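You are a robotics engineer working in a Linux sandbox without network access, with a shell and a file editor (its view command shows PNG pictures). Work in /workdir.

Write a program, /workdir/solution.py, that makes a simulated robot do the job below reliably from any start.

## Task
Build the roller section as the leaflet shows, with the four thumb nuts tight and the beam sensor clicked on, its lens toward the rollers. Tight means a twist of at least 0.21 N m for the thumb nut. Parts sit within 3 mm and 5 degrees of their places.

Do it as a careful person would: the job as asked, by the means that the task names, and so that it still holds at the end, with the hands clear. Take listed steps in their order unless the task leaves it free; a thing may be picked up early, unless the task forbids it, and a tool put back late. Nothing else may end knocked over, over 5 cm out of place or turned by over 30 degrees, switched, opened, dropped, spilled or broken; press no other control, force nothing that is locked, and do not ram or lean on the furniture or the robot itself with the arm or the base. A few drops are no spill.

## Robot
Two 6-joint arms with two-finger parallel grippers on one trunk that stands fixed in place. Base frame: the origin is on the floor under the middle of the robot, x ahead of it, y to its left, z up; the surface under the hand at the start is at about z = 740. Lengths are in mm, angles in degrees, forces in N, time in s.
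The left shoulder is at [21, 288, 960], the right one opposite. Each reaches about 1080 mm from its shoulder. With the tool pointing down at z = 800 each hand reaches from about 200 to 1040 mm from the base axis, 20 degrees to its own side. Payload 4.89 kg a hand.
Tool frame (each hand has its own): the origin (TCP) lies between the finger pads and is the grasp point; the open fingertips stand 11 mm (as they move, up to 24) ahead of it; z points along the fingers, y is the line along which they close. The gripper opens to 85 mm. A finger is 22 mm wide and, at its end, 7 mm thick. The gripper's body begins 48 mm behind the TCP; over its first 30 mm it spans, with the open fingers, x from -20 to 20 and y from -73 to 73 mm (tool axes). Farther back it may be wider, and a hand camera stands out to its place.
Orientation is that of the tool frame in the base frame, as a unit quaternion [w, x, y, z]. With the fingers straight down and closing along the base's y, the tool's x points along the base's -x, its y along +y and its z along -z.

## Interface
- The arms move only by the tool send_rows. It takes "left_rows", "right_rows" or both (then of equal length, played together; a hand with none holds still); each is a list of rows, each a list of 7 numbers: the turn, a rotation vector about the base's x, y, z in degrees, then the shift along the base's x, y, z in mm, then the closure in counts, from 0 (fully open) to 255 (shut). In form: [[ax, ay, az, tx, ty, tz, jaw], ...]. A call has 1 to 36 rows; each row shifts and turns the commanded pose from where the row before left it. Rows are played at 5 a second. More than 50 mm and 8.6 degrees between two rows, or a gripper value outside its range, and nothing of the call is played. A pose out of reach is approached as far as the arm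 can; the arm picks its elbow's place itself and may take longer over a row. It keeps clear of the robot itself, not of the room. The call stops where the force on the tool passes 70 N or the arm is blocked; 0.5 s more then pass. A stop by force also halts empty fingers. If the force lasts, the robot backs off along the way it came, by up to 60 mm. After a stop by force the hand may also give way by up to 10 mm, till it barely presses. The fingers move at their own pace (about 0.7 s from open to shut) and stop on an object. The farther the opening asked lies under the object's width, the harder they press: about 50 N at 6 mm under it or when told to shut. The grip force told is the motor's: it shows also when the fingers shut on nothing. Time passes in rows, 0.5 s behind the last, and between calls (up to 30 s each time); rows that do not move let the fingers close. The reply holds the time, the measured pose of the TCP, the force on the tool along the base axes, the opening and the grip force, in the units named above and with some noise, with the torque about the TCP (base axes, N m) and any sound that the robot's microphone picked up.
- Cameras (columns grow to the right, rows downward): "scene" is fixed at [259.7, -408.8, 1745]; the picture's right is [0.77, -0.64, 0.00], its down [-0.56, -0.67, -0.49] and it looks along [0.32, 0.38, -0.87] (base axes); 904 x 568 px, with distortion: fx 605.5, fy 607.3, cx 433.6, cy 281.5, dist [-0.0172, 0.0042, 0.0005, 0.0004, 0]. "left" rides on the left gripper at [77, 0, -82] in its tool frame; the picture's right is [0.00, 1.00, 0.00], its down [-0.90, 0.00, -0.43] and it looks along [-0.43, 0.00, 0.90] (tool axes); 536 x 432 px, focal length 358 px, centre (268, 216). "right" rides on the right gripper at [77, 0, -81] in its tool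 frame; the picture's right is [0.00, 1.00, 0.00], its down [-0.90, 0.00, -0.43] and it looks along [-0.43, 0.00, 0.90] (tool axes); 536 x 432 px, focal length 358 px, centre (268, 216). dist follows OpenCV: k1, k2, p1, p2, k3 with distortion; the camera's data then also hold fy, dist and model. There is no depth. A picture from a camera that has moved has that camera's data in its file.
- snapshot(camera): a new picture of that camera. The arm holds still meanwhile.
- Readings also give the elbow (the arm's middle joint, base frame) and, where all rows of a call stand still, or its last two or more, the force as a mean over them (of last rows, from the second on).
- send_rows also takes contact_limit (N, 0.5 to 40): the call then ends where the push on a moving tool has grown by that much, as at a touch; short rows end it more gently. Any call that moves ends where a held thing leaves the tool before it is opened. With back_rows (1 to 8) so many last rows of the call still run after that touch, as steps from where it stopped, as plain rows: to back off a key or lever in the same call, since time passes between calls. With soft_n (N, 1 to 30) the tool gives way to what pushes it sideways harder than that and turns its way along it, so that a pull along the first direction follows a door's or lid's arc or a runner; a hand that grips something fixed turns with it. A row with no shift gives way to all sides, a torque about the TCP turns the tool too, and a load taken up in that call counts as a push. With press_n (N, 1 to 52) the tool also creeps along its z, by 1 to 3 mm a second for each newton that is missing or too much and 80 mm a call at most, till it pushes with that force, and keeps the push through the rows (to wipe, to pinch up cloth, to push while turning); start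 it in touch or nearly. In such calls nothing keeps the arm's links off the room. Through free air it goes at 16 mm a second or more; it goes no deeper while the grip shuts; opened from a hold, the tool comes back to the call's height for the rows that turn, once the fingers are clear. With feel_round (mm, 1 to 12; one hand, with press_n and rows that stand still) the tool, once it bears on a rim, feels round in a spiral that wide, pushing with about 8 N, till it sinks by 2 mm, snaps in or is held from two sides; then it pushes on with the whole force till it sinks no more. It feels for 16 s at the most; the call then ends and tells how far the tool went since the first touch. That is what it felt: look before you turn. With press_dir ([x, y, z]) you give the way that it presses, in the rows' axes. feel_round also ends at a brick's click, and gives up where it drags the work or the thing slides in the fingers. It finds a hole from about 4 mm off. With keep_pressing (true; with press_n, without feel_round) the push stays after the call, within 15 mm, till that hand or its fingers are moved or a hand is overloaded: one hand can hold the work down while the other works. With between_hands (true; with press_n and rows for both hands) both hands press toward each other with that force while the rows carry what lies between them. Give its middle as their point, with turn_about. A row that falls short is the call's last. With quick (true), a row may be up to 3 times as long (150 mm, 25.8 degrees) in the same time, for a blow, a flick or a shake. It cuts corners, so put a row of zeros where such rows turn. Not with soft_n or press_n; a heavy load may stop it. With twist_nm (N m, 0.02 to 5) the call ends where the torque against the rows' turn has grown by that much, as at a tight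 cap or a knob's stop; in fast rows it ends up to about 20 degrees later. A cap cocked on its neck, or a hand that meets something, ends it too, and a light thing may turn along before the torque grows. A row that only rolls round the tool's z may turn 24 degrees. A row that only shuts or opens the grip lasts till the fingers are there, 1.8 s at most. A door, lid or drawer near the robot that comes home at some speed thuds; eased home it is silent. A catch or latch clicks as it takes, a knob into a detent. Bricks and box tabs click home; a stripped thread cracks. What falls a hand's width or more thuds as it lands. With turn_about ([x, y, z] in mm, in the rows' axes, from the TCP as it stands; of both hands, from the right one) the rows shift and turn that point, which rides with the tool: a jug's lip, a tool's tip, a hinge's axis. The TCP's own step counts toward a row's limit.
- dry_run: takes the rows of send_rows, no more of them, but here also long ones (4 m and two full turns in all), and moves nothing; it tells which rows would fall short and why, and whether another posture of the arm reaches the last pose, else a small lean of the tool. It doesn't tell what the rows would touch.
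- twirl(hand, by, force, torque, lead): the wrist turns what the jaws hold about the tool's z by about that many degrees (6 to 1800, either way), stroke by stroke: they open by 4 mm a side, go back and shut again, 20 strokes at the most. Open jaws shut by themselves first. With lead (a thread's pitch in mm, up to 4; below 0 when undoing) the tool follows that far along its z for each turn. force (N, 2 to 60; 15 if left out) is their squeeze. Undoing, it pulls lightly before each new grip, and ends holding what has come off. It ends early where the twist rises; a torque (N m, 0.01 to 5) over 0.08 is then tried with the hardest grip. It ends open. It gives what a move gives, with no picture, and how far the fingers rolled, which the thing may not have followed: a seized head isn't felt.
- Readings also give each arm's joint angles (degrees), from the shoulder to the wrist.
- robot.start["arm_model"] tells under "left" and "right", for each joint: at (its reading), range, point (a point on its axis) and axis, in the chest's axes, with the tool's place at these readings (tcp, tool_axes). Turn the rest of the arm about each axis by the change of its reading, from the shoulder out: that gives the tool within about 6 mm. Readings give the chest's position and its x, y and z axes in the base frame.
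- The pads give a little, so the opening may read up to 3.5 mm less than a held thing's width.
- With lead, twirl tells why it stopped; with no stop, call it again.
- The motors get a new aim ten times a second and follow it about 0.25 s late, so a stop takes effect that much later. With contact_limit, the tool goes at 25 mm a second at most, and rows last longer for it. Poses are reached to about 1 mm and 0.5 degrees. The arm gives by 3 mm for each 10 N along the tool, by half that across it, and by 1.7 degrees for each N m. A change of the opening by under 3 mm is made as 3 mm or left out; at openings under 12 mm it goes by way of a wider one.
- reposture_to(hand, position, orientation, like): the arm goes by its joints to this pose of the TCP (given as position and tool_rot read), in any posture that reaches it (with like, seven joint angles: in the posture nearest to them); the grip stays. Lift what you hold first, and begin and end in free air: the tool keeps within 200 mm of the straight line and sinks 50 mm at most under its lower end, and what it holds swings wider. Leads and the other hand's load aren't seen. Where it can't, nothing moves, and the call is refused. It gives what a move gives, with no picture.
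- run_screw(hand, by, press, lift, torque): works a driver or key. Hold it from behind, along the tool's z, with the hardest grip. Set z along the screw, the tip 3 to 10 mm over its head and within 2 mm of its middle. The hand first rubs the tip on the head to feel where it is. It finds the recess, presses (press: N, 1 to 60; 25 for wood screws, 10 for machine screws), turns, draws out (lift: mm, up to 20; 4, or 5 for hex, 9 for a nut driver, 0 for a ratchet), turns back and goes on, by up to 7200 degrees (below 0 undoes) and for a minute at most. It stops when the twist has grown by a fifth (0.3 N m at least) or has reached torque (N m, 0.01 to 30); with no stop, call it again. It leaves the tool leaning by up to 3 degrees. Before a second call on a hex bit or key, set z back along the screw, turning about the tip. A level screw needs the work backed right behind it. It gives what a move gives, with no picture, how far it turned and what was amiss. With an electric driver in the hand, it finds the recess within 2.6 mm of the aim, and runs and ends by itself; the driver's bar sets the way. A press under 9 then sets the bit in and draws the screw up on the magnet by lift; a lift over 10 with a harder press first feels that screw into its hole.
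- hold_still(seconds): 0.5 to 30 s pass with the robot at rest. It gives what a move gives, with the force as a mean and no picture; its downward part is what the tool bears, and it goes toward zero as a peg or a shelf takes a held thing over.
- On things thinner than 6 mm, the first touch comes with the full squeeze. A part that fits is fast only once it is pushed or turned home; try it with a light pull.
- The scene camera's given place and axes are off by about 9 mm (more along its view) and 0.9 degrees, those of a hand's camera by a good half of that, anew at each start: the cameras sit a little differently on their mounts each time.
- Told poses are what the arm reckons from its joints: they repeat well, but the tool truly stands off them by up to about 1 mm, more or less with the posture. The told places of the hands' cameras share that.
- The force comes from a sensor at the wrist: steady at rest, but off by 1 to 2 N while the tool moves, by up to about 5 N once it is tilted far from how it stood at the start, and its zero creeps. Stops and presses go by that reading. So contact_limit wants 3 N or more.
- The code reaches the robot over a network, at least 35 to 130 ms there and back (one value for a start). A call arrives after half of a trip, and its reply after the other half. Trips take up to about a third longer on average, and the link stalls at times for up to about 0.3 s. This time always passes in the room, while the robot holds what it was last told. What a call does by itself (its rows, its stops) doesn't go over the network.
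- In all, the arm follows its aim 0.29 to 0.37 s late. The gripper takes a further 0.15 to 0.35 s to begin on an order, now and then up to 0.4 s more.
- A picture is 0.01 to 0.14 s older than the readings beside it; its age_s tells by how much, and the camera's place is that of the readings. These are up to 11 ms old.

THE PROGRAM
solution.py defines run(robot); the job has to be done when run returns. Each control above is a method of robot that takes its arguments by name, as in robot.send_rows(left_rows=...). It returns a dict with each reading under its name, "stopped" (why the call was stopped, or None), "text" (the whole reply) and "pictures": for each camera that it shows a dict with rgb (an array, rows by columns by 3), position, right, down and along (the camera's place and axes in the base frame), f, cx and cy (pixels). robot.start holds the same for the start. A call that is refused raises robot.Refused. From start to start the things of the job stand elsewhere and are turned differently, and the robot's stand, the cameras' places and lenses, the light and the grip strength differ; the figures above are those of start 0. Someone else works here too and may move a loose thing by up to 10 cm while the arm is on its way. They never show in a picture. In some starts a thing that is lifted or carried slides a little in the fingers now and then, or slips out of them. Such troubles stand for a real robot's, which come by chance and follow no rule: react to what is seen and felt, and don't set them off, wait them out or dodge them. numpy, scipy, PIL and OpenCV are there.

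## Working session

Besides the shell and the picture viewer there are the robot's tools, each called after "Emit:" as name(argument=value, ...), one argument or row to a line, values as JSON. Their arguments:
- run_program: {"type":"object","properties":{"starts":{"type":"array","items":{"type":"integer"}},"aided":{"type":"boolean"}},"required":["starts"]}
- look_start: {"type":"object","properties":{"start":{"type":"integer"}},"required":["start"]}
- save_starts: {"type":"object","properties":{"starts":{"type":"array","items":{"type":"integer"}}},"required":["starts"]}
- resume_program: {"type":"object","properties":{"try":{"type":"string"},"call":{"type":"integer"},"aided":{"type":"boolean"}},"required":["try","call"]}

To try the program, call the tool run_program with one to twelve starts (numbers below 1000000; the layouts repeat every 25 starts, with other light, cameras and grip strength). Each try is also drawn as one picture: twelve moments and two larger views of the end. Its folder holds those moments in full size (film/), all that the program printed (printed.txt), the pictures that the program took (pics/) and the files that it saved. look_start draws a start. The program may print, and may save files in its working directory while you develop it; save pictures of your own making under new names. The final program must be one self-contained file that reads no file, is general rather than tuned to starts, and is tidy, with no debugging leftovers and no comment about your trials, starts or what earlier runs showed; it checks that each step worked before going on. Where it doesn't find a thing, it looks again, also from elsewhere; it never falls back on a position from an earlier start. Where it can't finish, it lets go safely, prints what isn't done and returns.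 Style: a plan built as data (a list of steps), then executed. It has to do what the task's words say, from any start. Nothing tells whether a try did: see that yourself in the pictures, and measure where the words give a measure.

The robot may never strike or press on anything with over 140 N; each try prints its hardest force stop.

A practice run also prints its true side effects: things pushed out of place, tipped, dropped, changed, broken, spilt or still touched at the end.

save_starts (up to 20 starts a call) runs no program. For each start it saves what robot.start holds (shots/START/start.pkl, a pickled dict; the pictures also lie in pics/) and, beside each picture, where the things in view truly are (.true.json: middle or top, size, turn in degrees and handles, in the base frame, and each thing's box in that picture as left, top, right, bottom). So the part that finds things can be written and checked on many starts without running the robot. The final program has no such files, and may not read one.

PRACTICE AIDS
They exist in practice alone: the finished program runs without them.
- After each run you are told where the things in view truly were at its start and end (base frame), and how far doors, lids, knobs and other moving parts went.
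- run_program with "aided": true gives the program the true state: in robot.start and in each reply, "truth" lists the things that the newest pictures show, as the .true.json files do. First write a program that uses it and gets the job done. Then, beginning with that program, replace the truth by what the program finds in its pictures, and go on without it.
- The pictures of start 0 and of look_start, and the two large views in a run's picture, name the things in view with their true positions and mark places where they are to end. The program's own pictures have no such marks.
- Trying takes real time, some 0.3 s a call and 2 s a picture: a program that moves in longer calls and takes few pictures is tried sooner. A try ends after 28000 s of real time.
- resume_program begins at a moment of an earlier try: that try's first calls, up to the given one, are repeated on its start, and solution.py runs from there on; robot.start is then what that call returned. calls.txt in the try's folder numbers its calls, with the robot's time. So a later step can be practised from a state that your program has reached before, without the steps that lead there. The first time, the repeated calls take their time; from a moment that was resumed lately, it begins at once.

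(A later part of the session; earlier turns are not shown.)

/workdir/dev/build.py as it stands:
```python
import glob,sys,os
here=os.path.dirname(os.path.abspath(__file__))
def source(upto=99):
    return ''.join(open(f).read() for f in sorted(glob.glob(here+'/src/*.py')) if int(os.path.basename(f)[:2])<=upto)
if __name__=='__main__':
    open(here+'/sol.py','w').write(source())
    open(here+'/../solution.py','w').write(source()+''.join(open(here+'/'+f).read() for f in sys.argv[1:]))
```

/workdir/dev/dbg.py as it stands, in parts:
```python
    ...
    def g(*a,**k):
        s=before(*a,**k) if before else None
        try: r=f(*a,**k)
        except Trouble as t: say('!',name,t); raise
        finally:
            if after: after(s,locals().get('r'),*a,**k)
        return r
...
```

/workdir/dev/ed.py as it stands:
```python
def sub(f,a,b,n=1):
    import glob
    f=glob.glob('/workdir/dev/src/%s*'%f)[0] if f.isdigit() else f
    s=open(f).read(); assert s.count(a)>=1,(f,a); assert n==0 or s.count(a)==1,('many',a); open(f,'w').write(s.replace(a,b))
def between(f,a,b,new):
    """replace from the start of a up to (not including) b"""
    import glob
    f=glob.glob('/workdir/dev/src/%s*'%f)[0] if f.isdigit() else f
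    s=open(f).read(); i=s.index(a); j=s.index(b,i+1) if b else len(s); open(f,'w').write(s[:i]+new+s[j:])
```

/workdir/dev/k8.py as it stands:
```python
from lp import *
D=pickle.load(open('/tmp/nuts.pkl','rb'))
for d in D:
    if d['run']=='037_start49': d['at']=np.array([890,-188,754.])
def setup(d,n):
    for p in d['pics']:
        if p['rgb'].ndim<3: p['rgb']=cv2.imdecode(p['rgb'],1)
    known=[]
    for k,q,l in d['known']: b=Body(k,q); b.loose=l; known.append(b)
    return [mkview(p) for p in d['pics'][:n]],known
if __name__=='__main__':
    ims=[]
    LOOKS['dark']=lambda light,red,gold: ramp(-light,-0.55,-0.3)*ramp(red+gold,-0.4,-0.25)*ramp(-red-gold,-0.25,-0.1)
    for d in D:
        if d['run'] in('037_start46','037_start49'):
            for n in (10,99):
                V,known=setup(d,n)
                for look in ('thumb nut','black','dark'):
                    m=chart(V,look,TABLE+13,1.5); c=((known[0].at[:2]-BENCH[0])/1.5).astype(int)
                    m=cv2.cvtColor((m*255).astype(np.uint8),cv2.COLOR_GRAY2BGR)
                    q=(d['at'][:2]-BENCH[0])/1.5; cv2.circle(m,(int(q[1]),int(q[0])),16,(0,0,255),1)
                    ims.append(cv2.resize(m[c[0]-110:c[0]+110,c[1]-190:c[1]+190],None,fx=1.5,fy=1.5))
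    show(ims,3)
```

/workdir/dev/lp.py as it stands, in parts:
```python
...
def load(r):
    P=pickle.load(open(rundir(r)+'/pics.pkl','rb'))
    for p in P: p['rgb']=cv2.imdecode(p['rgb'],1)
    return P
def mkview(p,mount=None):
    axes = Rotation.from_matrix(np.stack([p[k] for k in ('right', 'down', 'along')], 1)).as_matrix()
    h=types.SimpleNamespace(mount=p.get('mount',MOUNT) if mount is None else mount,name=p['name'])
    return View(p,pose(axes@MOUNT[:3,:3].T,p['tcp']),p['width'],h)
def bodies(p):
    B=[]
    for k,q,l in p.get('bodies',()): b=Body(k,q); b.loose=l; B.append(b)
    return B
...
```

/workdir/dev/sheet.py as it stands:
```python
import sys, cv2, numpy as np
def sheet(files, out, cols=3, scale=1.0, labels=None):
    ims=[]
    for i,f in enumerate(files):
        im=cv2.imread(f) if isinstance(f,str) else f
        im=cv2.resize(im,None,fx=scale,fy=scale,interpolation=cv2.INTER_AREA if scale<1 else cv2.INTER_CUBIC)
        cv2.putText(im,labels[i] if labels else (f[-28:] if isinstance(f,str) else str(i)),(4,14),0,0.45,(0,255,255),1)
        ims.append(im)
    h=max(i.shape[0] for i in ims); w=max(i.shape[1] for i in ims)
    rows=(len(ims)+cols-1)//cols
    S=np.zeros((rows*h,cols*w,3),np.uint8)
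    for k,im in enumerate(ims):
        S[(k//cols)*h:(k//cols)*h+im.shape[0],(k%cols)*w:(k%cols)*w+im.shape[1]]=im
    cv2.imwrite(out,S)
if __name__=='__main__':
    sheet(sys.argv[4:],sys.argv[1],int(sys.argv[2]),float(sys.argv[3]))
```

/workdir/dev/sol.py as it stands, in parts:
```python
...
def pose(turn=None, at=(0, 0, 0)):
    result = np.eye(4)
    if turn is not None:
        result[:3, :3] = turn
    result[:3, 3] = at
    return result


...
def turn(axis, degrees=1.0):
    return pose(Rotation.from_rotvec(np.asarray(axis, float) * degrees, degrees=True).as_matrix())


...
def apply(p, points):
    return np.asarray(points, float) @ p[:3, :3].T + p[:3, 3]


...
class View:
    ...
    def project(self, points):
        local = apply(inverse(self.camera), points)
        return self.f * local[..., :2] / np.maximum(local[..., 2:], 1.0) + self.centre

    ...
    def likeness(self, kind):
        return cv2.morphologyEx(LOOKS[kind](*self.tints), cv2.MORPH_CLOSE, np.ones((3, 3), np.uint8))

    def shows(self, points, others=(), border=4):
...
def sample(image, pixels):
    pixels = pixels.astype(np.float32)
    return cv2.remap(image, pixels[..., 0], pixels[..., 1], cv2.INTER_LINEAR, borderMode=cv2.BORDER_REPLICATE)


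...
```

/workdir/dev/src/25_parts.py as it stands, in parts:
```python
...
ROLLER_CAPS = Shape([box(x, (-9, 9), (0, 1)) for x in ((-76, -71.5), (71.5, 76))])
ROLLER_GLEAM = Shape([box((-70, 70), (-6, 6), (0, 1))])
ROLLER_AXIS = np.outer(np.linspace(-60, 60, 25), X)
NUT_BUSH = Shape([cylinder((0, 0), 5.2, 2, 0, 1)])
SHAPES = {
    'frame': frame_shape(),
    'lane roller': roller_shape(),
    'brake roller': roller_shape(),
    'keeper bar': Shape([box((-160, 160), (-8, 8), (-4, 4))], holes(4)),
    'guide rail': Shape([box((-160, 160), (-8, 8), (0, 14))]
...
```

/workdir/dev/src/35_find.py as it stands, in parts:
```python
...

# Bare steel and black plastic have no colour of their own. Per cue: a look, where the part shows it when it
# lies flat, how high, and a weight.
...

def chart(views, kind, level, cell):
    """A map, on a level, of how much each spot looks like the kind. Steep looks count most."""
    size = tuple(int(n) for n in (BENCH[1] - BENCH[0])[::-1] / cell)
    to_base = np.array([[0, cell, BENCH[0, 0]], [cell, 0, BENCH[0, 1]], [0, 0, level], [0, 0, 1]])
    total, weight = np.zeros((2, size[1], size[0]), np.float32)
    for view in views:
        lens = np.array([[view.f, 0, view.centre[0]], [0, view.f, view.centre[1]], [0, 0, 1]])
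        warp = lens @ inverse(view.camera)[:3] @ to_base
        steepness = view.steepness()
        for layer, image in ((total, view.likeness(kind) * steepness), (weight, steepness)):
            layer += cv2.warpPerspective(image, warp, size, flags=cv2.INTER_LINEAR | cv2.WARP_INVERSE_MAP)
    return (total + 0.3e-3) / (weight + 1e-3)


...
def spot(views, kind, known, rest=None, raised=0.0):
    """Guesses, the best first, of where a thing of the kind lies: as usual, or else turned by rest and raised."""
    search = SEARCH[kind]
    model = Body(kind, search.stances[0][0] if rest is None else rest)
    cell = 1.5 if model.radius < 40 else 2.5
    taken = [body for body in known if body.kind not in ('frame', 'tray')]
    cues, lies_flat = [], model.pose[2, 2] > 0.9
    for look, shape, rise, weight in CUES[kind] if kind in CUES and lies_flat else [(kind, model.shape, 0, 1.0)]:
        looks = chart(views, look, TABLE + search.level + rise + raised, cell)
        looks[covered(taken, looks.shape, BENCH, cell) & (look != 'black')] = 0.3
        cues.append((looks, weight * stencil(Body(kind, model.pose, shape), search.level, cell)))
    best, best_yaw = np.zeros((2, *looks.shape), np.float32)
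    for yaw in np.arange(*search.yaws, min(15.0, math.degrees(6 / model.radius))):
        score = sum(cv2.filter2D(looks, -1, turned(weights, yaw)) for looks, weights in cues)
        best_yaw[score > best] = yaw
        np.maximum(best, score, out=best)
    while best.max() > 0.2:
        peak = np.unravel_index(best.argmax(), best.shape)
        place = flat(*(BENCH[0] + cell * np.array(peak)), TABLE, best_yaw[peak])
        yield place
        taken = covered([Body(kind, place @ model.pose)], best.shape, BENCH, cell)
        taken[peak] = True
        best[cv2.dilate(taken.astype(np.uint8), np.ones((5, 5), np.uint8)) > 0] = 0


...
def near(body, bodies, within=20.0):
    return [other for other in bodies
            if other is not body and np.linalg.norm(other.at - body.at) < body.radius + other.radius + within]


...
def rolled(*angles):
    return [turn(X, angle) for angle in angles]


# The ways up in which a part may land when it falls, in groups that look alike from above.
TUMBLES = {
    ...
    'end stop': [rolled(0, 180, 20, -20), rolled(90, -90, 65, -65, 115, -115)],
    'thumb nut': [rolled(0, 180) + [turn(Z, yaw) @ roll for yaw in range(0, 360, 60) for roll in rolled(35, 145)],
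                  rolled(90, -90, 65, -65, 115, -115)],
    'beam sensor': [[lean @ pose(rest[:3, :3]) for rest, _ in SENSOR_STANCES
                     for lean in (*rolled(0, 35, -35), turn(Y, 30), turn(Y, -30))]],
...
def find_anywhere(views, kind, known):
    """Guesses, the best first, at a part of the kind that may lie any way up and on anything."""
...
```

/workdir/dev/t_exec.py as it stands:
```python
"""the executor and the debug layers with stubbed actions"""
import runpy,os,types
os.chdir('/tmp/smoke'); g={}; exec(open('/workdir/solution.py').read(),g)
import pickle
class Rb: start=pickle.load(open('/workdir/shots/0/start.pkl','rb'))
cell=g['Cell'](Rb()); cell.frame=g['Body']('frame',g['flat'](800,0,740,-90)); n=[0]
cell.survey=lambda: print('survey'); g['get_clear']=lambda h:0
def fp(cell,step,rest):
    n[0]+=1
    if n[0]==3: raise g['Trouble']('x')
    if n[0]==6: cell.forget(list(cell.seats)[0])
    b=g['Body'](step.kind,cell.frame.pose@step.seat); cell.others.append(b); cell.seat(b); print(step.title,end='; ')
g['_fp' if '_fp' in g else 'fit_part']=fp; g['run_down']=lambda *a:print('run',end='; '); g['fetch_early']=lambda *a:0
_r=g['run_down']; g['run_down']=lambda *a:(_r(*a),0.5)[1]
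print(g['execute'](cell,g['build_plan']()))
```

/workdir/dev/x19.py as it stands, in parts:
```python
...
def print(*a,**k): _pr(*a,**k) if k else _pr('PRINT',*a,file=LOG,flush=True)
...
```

View /workdir/view/a.png

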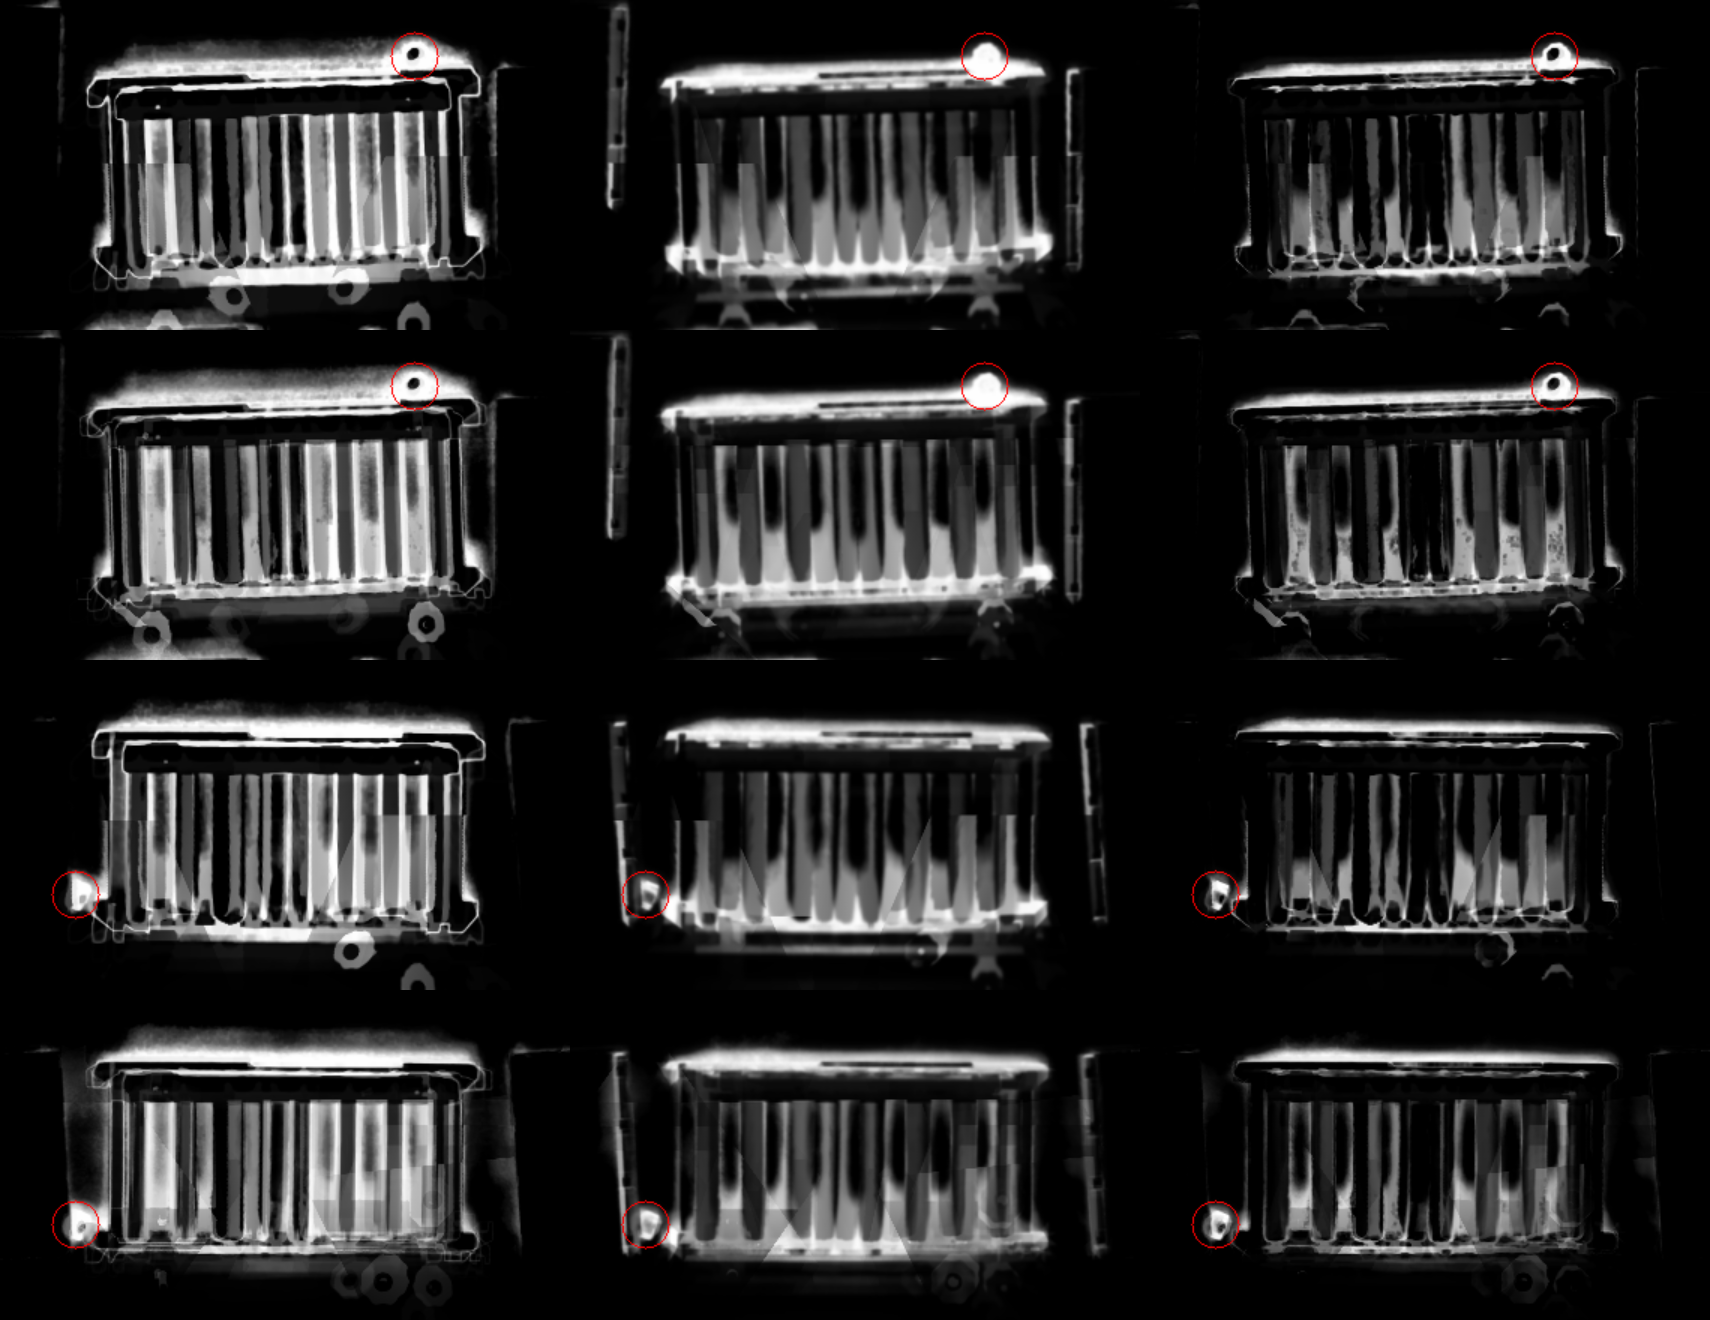

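```bash
cd /workdir/dev; cp -r src src_v6; cat > k9.py <<'E'
from k8 import *
import time
a,b=map(int,sys.argv[1:3]); sel=sys.argv[3:] 
for i,d in list(enumerate(D))[a::b]:
    if sel and d['run'] not in sel: continue
    out=[]
    for n in (10,99) if len(d['pics'])>20 else (10,):
        V,known=setup(d,n); t=time.time(); G=find_anywhere(V,'thumb nut',known)
        r=[(k,'%.2f'%g.trust,g.pose[2,2].round(2).item()) for k,g in enumerate(G) if np.linalg.norm(g.at-d['at'])<12][:1]
        w=[g.trust for g in G if np.linalg.norm(g.at-d['at'])>=12][:1]
        out.append('%s wrong %s %.0fs'%(r,np.round(w,2),time.time()-t))
    print(i,d['run'],*out,flush=True)
E
cat > fx18.py <<'E'
from ed import *
between('35','# Bare steel and black plastic','def chart','''# Bare steel and black plastic have no colour of their own. They have cues, per kind and whether it lies flat:
# a look, where the part shows it, how high, and a weight.
CUES = {
    ('lane roller', True): (('lane roller', SHAPES['lane roller'], 3, 0.5), ('black', ROLLER_CAPS, 6, 1.0),
                            ('keeper bar', ROLLER_GLEAM, 7, 1.0)),
    ('thumb nut', True): (('thumb nut', SHAPES['thumb nut'], 1, 1.0), ('bright', NUT_BUSH, 3, 1.0)),
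    ('thumb nut', False): (('thumb nut', SHAPES['thumb nut'], 0, 0.6), ('black', SHAPES['thumb nut'], 0, 0.8)),
}


''')
sub('35',"in CUES[kind] if kind in CUES and lies_flat else [(kind, model.shape, 0, 1.0)]:","in CUES.get((kind, lies_flat), [(kind, model.shape, 0, 1.0)]):")
sub('35',"(look != 'black')","(shape is not ROLLER_CAPS)")
sub('35','''    'thumb nut': [rolled(0, 180) + [turn(Z, yaw) @ roll for yaw in range(0, 360, 60) for roll in rolled(35, 145)],
                  rolled(90, -90, 65, -65, 115, -115)],
''','''    'thumb nut': [rolled(0, 180) + leaning(35, 145), leaning(48, 132), rolled(90, -90, 65, -65, 115, -115)],
''')
sub('35','''# The ways up in which''','''def leaning(*angles):
    return [turn(Z, yaw) @ roll for yaw in range(0, 360, 60) for roll in rolled(*angles)]


# The ways up in which''')
E
python3 fx18.py; export OMP_NUM_THREADS=1 OPENBLAS_NUM_THREADS=1; nproc; python3 k9.py 0 2 037_start46 037_start49 032_start2 032_start14 032_start18 033_start13 037_start47 > /tmp/a.txt & python3 k9.py 1 2 037_start46 037_start49 032_start2 032_start14 032_start18 033_start13 037_start47 > /tmp/b.txt; wait; cat /tmp/a.txt /tmp/b.txt | sort -n
```

```text
1
4 032_start14 [(0, '0.69', -0.01)] wrong [0.26] 19s
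5 032_start14 [(0, '0.59', -1.0)] wrong [0.42] 18s
8 032_start18 [(0, '0.61', -0.0)] wrong [0.44] 19s
9 032_start18 [(0, '0.66', 1.0)] wrong [0.3] 18s
10 032_start2 [] wrong [0.74] 18s [(0, '0.34', 0.71)] wrong [0.27] 36s
11 032_start2 [(0, '0.58', 0.01)] wrong [0.28] 20s [(0, '0.41', 0.02)] wrong [0.31] 35s
20 033_start13 [(1, '0.66', -1.0)] wrong [0.7] 18s
21 033_start13 [(0, '0.57', 1.0)] wrong [0.51] 17s
32 037_start46 [(0, '0.36', 0.65)] wrong [0.26] 20s [(0, '0.40', 0.63)] wrong [] 35s
33 037_start47 [(1, '0.46', -0.02)] wrong [0.47] 18s
35 037_start49 [] wrong [0.38] 17s [(0, '0.46', 0.54)] wrong [0.22] 32s
```

```bash
cd /workdir/dev; export OMP_NUM_THREADS=1 OPENBLAS_NUM_THREADS=1; S="032_start0 032_start1 032_start15 032_start6 032_start9 033_start10 033_start11 033_start17 033_start19 033_start3 033_start7 037_start26 037_start27 037_start48"; python3 k9.py 0 2 $S > /tmp/a.txt & python3 k9.py 1 2 $S > /tmp/b.txt; wait; cat /tmp/a.txt /tmp/b.txt | sort -n; cat x19.py
```

```text
0 032_start0 [(0, '0.69', 1.0)] wrong [0.37] 17s
1 032_start0 [(0, '0.73', 1.0)] wrong [0.37] 17s
2 032_start1 [(0, '0.73', -1.0)] wrong [0.5] 20s
3 032_start1 [(0, '0.72', -1.0)] wrong [0.57] 20s
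6 032_start15 [(0, '0.67', 1.0)] wrong [0.34] 18s
7 032_start15 [(0, '0.73', 1.0)] wrong [0.51] 18s
12 032_start6 [(0, '0.67', -1.0)] wrong [0.67] 17s
13 032_start6 [(0, '0.68', 1.0)] wrong [0.41] 19s
14 032_start9 [(0, '0.73', 1.0)] wrong [0.69] 17s
15 032_start9 [(0, '0.55', -1.0)] wrong [0.26] 19s
16 033_start10 [(0, '0.70', -1.0)] wrong [0.29] 20s
17 033_start10 [(0, '0.64', -1.0)] wrong [0.31] 21s
18 033_start11 [(1, '0.61', 1.0)] wrong [0.72] 18s
19 033_start11 [(0, '0.70', 1.0)] wrong [0.29] 20s
22 033_start17 [(0, '0.64', 1.0)] wrong [0.35] 18s
23 033_start17 [(0, '0.74', 1.0)] wrong [0.26] 19s
24 033_start19 [(0, '0.67', 1.0)] wrong [0.66] 18s
25 033_start19 [(0, '0.64', -1.0)] wrong [0.45] 19s
26 033_start3 [(0, '0.74', 1.0)] wrong [0.7] 18s
27 033_start3 [(1, '0.64', 1.0)] wrong [0.71] 17s
28 033_start7 [(0, '0.61', 1.0)] wrong [0.33] 17s
29 033_start7 [(0, '0.60', 1.0)] wrong [0.34] 17s
30 037_start26 [(0, '0.72', 1.0)] wrong [0.49] 20s
31 037_start27 [(0, '0.62', 1.0)] wrong [0.26] 20s
34 037_start48 [(0, '0.51', 1.0)] wrong [0.41] 20s

# forced drops inside the normal run
import random
DROP={'plan':None,'now':False,'nut':False}
_tr=Cell.travel
def travel(cell,hand,goal,load=None,**kw):
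    if not(load and DROP['now'] and load.kind==DROP['now']): return _tr(cell,hand,goal,load,**kw)
    DROP['now']=False; DROP['nut']=load.kind=='thumb nut'; rows=[]
    hand.go=lambda *goals,**k: rows.extend(hand.rows_through(goals))
    _tr(cell,hand,goal,load); del hand.go
    n=max(0,min(len(rows)-2,random.choice([1,3,4,5,6,7,8,9,10,11,12,14,17])))
    R=[[*map(float,r),255] for r in rows[:n+3]]
    for r in R[max(0,n-1):]: r[6]=int(255*(1-(hand.width+6)/85.3))
    hand.link.call('send_rows',**{hand.name+'_rows':R}); hand.grip(0)
    say('DROPPED',load.kind,'row',n,'of',len(rows),'at',hand.tool[:3,3].round())
    raise Trouble('forced drop')
Cell.travel=travel
_os=open_steps
def open_steps(cell,plan,done):
    if DROP['plan'] is None:
        random.seed(int(cell.link.readings['right_position'][0]*10)+SEED)
        fits=[s for s in _bp() if s.action is fit_part]; DROP['plan']=[]
        for kind,count in KINDS:
            DROP['plan']+=random.sample([s.title for s in fits if s.kind==kind],count)
    steps=_os(cell,plan,done); title=steps[0].title if steps else None; t=cell.link.readings['time_s']
    if title!=DROP.get('title'):
        if DROP.get('t0'): say('RESULT',DROP['title'],'%.0fs'%(t-DROP['t0']))
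        DROP['title']=title; DROP['t0']=None; DROP['now']=False
        if title in DROP['plan']: DROP['plan'].remove(title); DROP['now']=steps[0].kind; DROP['t0']=t
    return steps
_ti=tighten
def tighten(cell,step,rest):
    if DROP['nut']: _ti(cell,step,rest)
    DROP['nut']=False
SEED=5
KINDS=(('lane roller',1),('guide rail',1),('thumb nut',1),('end stop',1),('beam sensor',1))
_pr=print
def print(*a,**k): _pr(*a,**k) if k else _pr('PRINT',*a,file=LOG,flush=True)
_os2=open_steps
def open_steps(cell,plan,done):
    if 'far' not in DROP:
        DROP['far']=any(t['name']=='brake roller' and t['centre'][0]>1060 for t in cell.link.robot.start.get('truth') or [])
        if DROP['far']: DROP['plan']=[]
    return _os2(cell,plan[:12] if DROP['far'] else plan,done)
```

```bash
cd /workdir/dev; cat > k10.py <<'E'
from lp import *
import re
# true_to_kind on every roller that the program believed in, at its sight pictures
for r in sorted(glob.glob('/workdir/runs/034*'))+sorted(glob.glob('/workdir/runs/037*')):
    L=open(r+'/log.txt').read().split('\n'); P=pickle.load(open(r+'/pics.pkl','rb')); R={'lane roller':[],'brake roller':[]}
    last=None
    for l in L:
        if ' snap ' in l: last=int(l.split()[2])
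        if l.startswith((' sight lane',' sight brake',' lies lane',' lies brake',' inhand')) :
            p=P[min(last+(l.startswith(' sight') and 0),len(P)-1)]
            if p['rgb'].ndim<3: p['rgb']=cv2.imdecode(p['rgb'],1)
            v=mkview(p); B=bodies(p)
            if l.startswith(' inhand'): continue
            for b in B:
                if b.kind.endswith('roller'):
                    s=apply(b.pose,ROLLER_AXIS); m=v.shows(s,near(b,B))
                    if m.sum()>8: R[b.kind].append((round(float(sample(v.likeness('brake roller'),v.project(s)[None])[0,m].mean()),2),last))
    print(r[14:],'lane max',sorted(R['lane roller'])[-3:],len(R['lane roller']),'brake min',sorted(R['brake roller'])[:3],len(R['brake roller']))
E
python3 k10.py
```

```text
034_start29 lane max [(0.0, 68), (0.0, 68), (0.0, 68)] 32 brake min [(1.0, 22), (1.0, 43), (1.0, 66)] 4
034_start30 lane max [(0.0, 106), (0.0, 106), (0.0, 106)] 36 brake min [(1.0, 37), (1.0, 104), (1.0, 106)] 3
034_start32 lane max [(0.0, 43), (0.0, 43), (0.0, 43)] 34 brake min [(0.9, 41), (1.0, 28), (1.0, 43)] 3
034_start33 lane max [(0.0, 39), (0.0, 39), (0.0, 39)] 31 brake min [(1.0, 28), (1.0, 37), (1.0, 39)] 3
034_start35 lane max [(0.0, 61), (0.0, 61), (0.0, 61)] 46 brake min [(0.99, 57), (1.0, 28), (1.0, 45)] 5
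034_start37 lane max [(0.0, 68), (0.0, 68), (0.0, 68)] 42 brake min [(1.0, 28), (1.0, 49), (1.0, 52)] 6
034_start41 lane max [(0.0, 39), (0.0, 39), (0.0, 39)] 32 brake min [(0.89, 39), (0.91, 31), (1.0, 37)] 3
034_start44 lane max [(0.0, 53), (0.0, 53), (0.0, 53)] 40 brake min [(1.0, 25), (1.0, 28), (1.0, 31)] 7
037_start26 lane max [(0.0, 72), (0.0, 72), (0.0, 72)] 46 brake min [(1.0, 44), (1.0, 56), (1.0, 58)] 5
037_start27 lane max [(0.0, 53), (0.0, 53), (0.0, 53)] 35 brake min [(1.0, 42), (1.0, 45), (1.0, 50)] 5
037_start45 lane max [(0.0, 73), (0.0, 73), (0.0, 73)] 43 brake min [(0.88, 57), (0.96, 69), (1.0, 55)] 4
037_start46 lane max [(0.0, 80), (0.0, 80), (0.0, 80)] 72 brake min [(0.98, 68), (1.0, 56), (1.0, 58)] 8
037_start47 lane max [(0.0, 93), (0.0, 93), (0.0, 93)] 47 brake min [(0.86, 77), (0.96, 79), (1.0, 76)] 5
037_start48 lane max [(1.0, 176), (1.0, 179), (1.0, 193)] 50 brake min [(0.0, 91), (0.0, 169), (0.0, 174)] 7
037_start49 lane max [(0.0, 54), (0.0, 54), (0.0, 54)] 36 brake min [(1.0, 25), (1.0, 28), (1.0, 31)] 5
037_start70 lane max [(0.0, 71), (0.0, 71), (0.0, 71)] 43 brake min [(0.96, 55), (0.97, 67), (1.0, 51)] 5
```

```bash
cd /workdir/dev; python3 build.py; python3 smoke.py | tail -5; python3 lint.py | grep -v unused; python3 t_exec.py | tail -5; cat src/10_head.py src/40_hand.py; awk 'length>120' ../solution.py | wc -l; grep -n "open(\|pickle\|truth\|say(" ../solution.py
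```

```text
smoke ok
attr? part sum 525
long lines 0 of 2350
far right thumb nut; run; far right thumb nut tight: 0.50 N m
near left thumb nut; run; near left thumb nut tight: 0.50 N m
near right thumb nut; run; near right thumb nut tight: 0.50 N m
end stop; beam sensor; survey
[]
"""Builds the roller section of the leaflet with two arms and their hand cameras.

Lengths are in mm, angles in degrees, forces in N. A pose is a 4 x 4 matrix.
"""
import itertools
import math
from collections import Counter, namedtuple
from functools import cached_property, lru_cache

import cv2
import numpy as np
from scipy.ndimage import maximum_filter1d
from scipy.spatial import cKDTree
from scipy.spatial.transform import Rotation

X, Y, Z = np.eye(3)


# ------------------------------------------------------------------------------------ poses

def pose(turn=None, at=(0, 0, 0)):
    result = np.eye(4)
    if turn is not None:
        result[:3, :3] = turn
    result[:3, 3] = at
    return result


def shift(x=0.0, y=0.0, z=0.0):
    return pose(at=(x, y, z))


def turn(axis, degrees=1.0):
    return pose(Rotation.from_rotvec(np.asarray(axis, float) * degrees, degrees=True).as_matrix())


def inverse(p):
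    return pose(p[:3, :3].T, -p[:3, :3].T @ p[:3, 3])


def apply(p, points):
    return np.asarray(points, float) @ p[:3, :3].T + p[:3, 3]


def moved(p, by):
    """The pose p shifted along the base axes."""
    return pose(p[:3, :3], p[:3, 3] + by)


def turn_vector(matrix):
    return Rotation.from_matrix(matrix[:3, :3]).as_rotvec(degrees=True)


def nudged(p, step):
    """The pose p shifted and turned along its own axes by six small amounts."""
    return p @ pose(turn(step[3:])[:3, :3], step[:3])


def offset(start, end):
    """The six amounts by which start has to be nudged to become end."""
    between = inverse(start) @ end
    return np.r_[between[:3, 3], turn_vector(between)]


def heading(vector):
    return math.degrees(math.atan2(vector[1], vector[0]))


def unit(vector):
    return vector / (np.linalg.norm(vector, axis=-1, keepdims=True) + 1e-12)


def flat(x, y, z, yaw):
    return shift(x, y, z) @ turn(Z, yaw)


def spaced(low, high, step):
    return np.linspace(low, high, math.ceil((high - low) / step) + 1)


def ramp(values, low, high):
    return np.clip((values - low) / (high - low), 0, 1)


# ------------------------------------------------------------------------------------ the arms

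MOUNT = pose(np.array([[0, -0.90262, -0.43043], [1, 0, 0], [0, -0.43043, 0.90262]]), (77, 0, -82))
DOWN = pose(np.diag([-1.0, 1.0, -1.0]))
HAND_LENGTH, WRIST_LENGTH, ARM_OFFSET, FULL_STRETCH = 242.0, 100.0, 134.0, 816.0
ARM_STIFFNESS = 2.0
Posture = namedtuple('Posture', 'stretch roll bend joints')


def pointing(at, yaw=0.0, pitch=0.0):
    """A tool pose with the fingers down, leaning by pitch toward the heading yaw."""
    return flat(*at, yaw) @ turn(Y, -pitch) @ DOWN


class Trouble(Exception):
    """Something did not work out as it should."""


# Pictures that show too little can leave a computation without data, which is a setback like any other.
SETBACKS = (Trouble, LookupError, ValueError, cv2.error)


class Link:
    """The robot and its newest readings."""

    def __init__(self, robot):
        self.robot, self.readings, self.sounds = robot, robot.start, ''

    def call(self, control, **arguments):
        try:
            reply = getattr(self.robot, control)(**arguments)
        except self.robot.Refused as refusal:
            raise Trouble(f'{control} was refused: {refusal}') from refusal
        if control != 'snapshot':
            self.readings = reply
        self.sounds += ''.join(line for line in reply['text'].splitlines() if line.startswith('heard'))
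        return reply


class Hand:
    """One arm with its gripper and camera."""

    def __init__(self, link, name):
        self.link, self.name = link, name
        self.side = 1 if name == 'left' else -1
        self.base = np.add(link.readings['chest position'], link.robot.start['arm_model'][name]['point'][0])
        self.mount, self.jaw, self.held, self.failed_at = MOUNT.copy(), 0, None, []

    def reading(self, what):
        return np.array(self.link.readings[f'{self.name}_{what}'], float)

    @property
    def tool(self):
        w, x, y, z = self.reading('tool_rot')
        return pose(Rotation.from_quat([x, y, z, w]).as_matrix(), self.reading('position'))

    @property
    def width(self):
        return float(self.reading('grip_width'))

    @property
    def load(self):
        """The upward force on the tool, and the torque that would pivot a part between the pads."""
        return np.array([self.reading('contact_force')[2], self.reading('ft_torque') @ self.tool[:3, 1]])

    def posture(self, tool):
        """How far the arm is stretched at a tool pose, how its wrist is rolled and bent, and where that is."""
        wrist = tool[:3, 3] - HAND_LENGTH * tool[:3, 2] - self.base
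        aside = math.asin(min(1.0, ARM_OFFSET / math.hypot(*wrist[:2])))
        bearing = math.atan2(wrist[1], wrist[0]) + self.side * aside
        cos, sin = math.cos(bearing), math.sin(bearing)
        ahead, across = np.array([cos, sin, 0]), np.array([-sin, cos, 0])
        link = unit(ahead * -tool[2, 2] + Z * (ahead @ tool[:3, 2]))
        end = wrist - WRIST_LENGTH * link
        roll = heading((-link @ tool[:3, 0], -link @ tool[:3, 1]))
        joints = self.base + np.array([wrist, end, end + self.side * ARM_OFFSET * across])
        return Posture(math.hypot(end @ ahead, end[2]), roll, math.degrees(math.asin(across @ tool[:3, 2])), joints)

    def strain(self, tool):
        """A cost that grows toward the limits of the arm, and is infinite beyond them."""
        stretch, roll, bend, _ = self.posture(tool)
        crossing = -self.side * tool[1, 3]
        if not (230 < stretch <= FULL_STRETCH and abs(roll) < 170 and abs(bend) < 62 and crossing < 260):
            return math.inf
        return float(np.interp(stretch, (780, 806, 816), (0, 1.3, 6))) + 0.004 * (abs(roll) + max(0, crossing + 100))

    def reluctance(self, tool):
        """A cost for poses like those at which the hand has failed before."""
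        return 5 * sum(np.abs(tool - other)[:3, 3].max() < 8 and np.abs(tool - other)[:3, :3].max() < 0.12
                       for other in self.failed_at)

    def pulled_in(self, tool, spare=2.0):
        """The pose, shifted toward the arm's base as far as is needed to reach it."""
        inward = unit((self.base - tool[:3, 3] + HAND_LENGTH * tool[:3, 2]) * (1, 1, 0))
        for _ in range(3):
            tool = moved(tool, inward * 1.1 * max(0.0, self.posture(tool).stretch - FULL_STRETCH + spare))
        return tool

    def looking_at(self, target, distance, yaw, pitch=0.0):
        """The tool pose at which the camera has the target in the middle of its picture."""
        tool = pointing((0, 0, 0), yaw, pitch)
        return moved(tool, target - apply(tool @ self.mount, distance * Z))

    def way_to(self, goal, via=()):
        """Poses on straight lines by some spots to the goal, turning so that the wrist does not roll past its stop."""
        start, ways = self.tool, []
        spots = np.array([start[:2, 3], *via, goal[:2, 3]])
        marks = np.r_[0, np.cumsum(np.linalg.norm(np.diff(spots, axis=0), axis=1) + 1e-3)]
        shortest = (heading(goal[:3, 1]) - heading(start[:3, 1]) + 180) % 360 - 180
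        for spin in (shortest, shortest - math.copysign(360, shortest)):
            lean, climb = turn_vector(inverse(turn(Z, spin) @ start) @ goal), goal[2, 3] - start[2, 3]
            count = math.ceil(max(math.hypot(marks[-1], climb) / 40, (abs(spin) + np.linalg.norm(lean)) / 7.5))
            ways.append([pose((turn(Z, t * spin) @ start @ turn(lean, t))[:3, :3],
                              [*(np.interp(t * marks[-1], marks, line) for line in spots.T), start[2, 3] + t * climb])
                         for t in np.linspace(0, 1, count + 1)])
        return min(ways, key=lambda way: np.abs(np.diff([self.posture(tool).roll for tool in way])).sum() + len(way))

    def send(self, rows, **options):
        """Plays rows of turns and shifts. Gives the reason if they were stopped."""
        rows = [[*map(float, row), self.jaw] for row in rows]
        for first in range(0, len(rows), 36):
            stopped = self.link.call('send_rows', **{f'{self.name}_rows': rows[first:first + 36]}, **options)['stopped']
            if stopped:
                return stopped
        return None

    def rows_through(self, goals, step=45.0, turn_step=8.0):
        rows, start = [], self.tool
        for goal in goals:
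            change = np.r_[turn_vector(goal @ inverse(start)), goal[:3, 3] - start[:3, 3]]
            count = math.ceil(max(np.linalg.norm(change[:3]) / turn_step, np.linalg.norm(change[3:]) / step, 0.01))
            rows += [change / count] * count
            start = goal
        return rows

    def go(self, *goals, step=45.0, rest=0, **options):
        return self.send(self.rows_through(goals, step) + [np.zeros(6)] * rest, **options)

    def upright_way(self, start, height):
        """Poses straight above or below a pose up to a height, as far as the arm reaches them."""
        rises = np.linspace(0, height - start[2, 3], 2 + int(abs(height - start[2, 3]) / 25))
        return [self.pulled_in(moved(start, rise * Z), 0.0) for rise in rises[1:]]

    def settle(self, goal, points, tolerance):
        """Brings points that ride with the tool to where they are at the goal. Gives the largest miss.

        The arm makes no small steps, so each correction goes by way of a pose a little higher.
        """
        for attempt in range(5):
            misses = (apply(goal, points) - apply(self.tool, points))[:, :2]
            worst = np.linalg.norm(misses, axis=1).max()
            if worst < tolerance * (1 + 0.35 * attempt) or attempt == 4:
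                return worst
            aim = goal
            if np.abs(turn_vector(goal @ inverse(self.tool))).max() < 0.3:
                aim = moved(self.tool, np.r_[misses.mean(0), goal[2, 3] - self.tool[2, 3]])
            self.go(moved(aim, 4 * Z), aim, rest=1)

    def rise(self, height):
        self.go(*self.upright_way(self.tool, self.tool[2, 3] + height), rest=1)

    def lower(self, level, touch, beyond=0.0, rest=1):
        """Goes down to a level, and a little beyond, unless something is touched. Gives how far it fell short."""
        self.go(moved(self.tool, (level - beyond - self.tool[2, 3]) * Z), step=4, rest=rest, contact_limit=touch)
        return self.tool[2, 3] - level

    def weigh(self):
        self.send([np.zeros(6)] * 4)
        return self.load

    def wiggle(self, radius, sink=0.0):
        """Circles twice round where the tool stands, while it sinks."""
        spots = np.vstack([(0, 0), *[circle((0, 0), radius, 6)] * 2, (0, 0)])
        self.send([(0, 0, 0, x, y, -sink / 13) for x, y in np.diff(spots, axis=0)] + [np.zeros(6)] * 3)

    def press(self, force, **options):
        """Pushes down with a force, then takes the push off again."""
        free = self.load[0]
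        self.send([np.zeros(6)] * 8, press_n=force, press_dir=[0, 0, -1], **options)
        self.go(moved(self.tool, max(0.0, self.load[0] - free) / ARM_STIFFNESS * Z))

    def set_opening(self, width):
        self.jaw = int(round(np.clip(255 * (1 - width / 85.3), 0, 255)))

    def grip(self, width):
        self.set_opening(width)
        self.send([np.zeros(6)])

    def snap(self):
        picture = self.link.call('snapshot', camera=self.name)['pictures'][self.name]
        axes = Rotation.from_matrix(np.stack([picture[k] for k in ('right', 'down', 'along')], 1)).as_matrix()
        return View(picture, pose(axes @ MOUNT[:3, :3].T, self.reading('position')), self.width, self)
0
```

```bash
cd /workdir/dev; cp ../solution.py final_B.py; md5sum ../solution.py
```

```text
d7b41f0e7870ac627a43252fbcfb212b  ../solution.py
```

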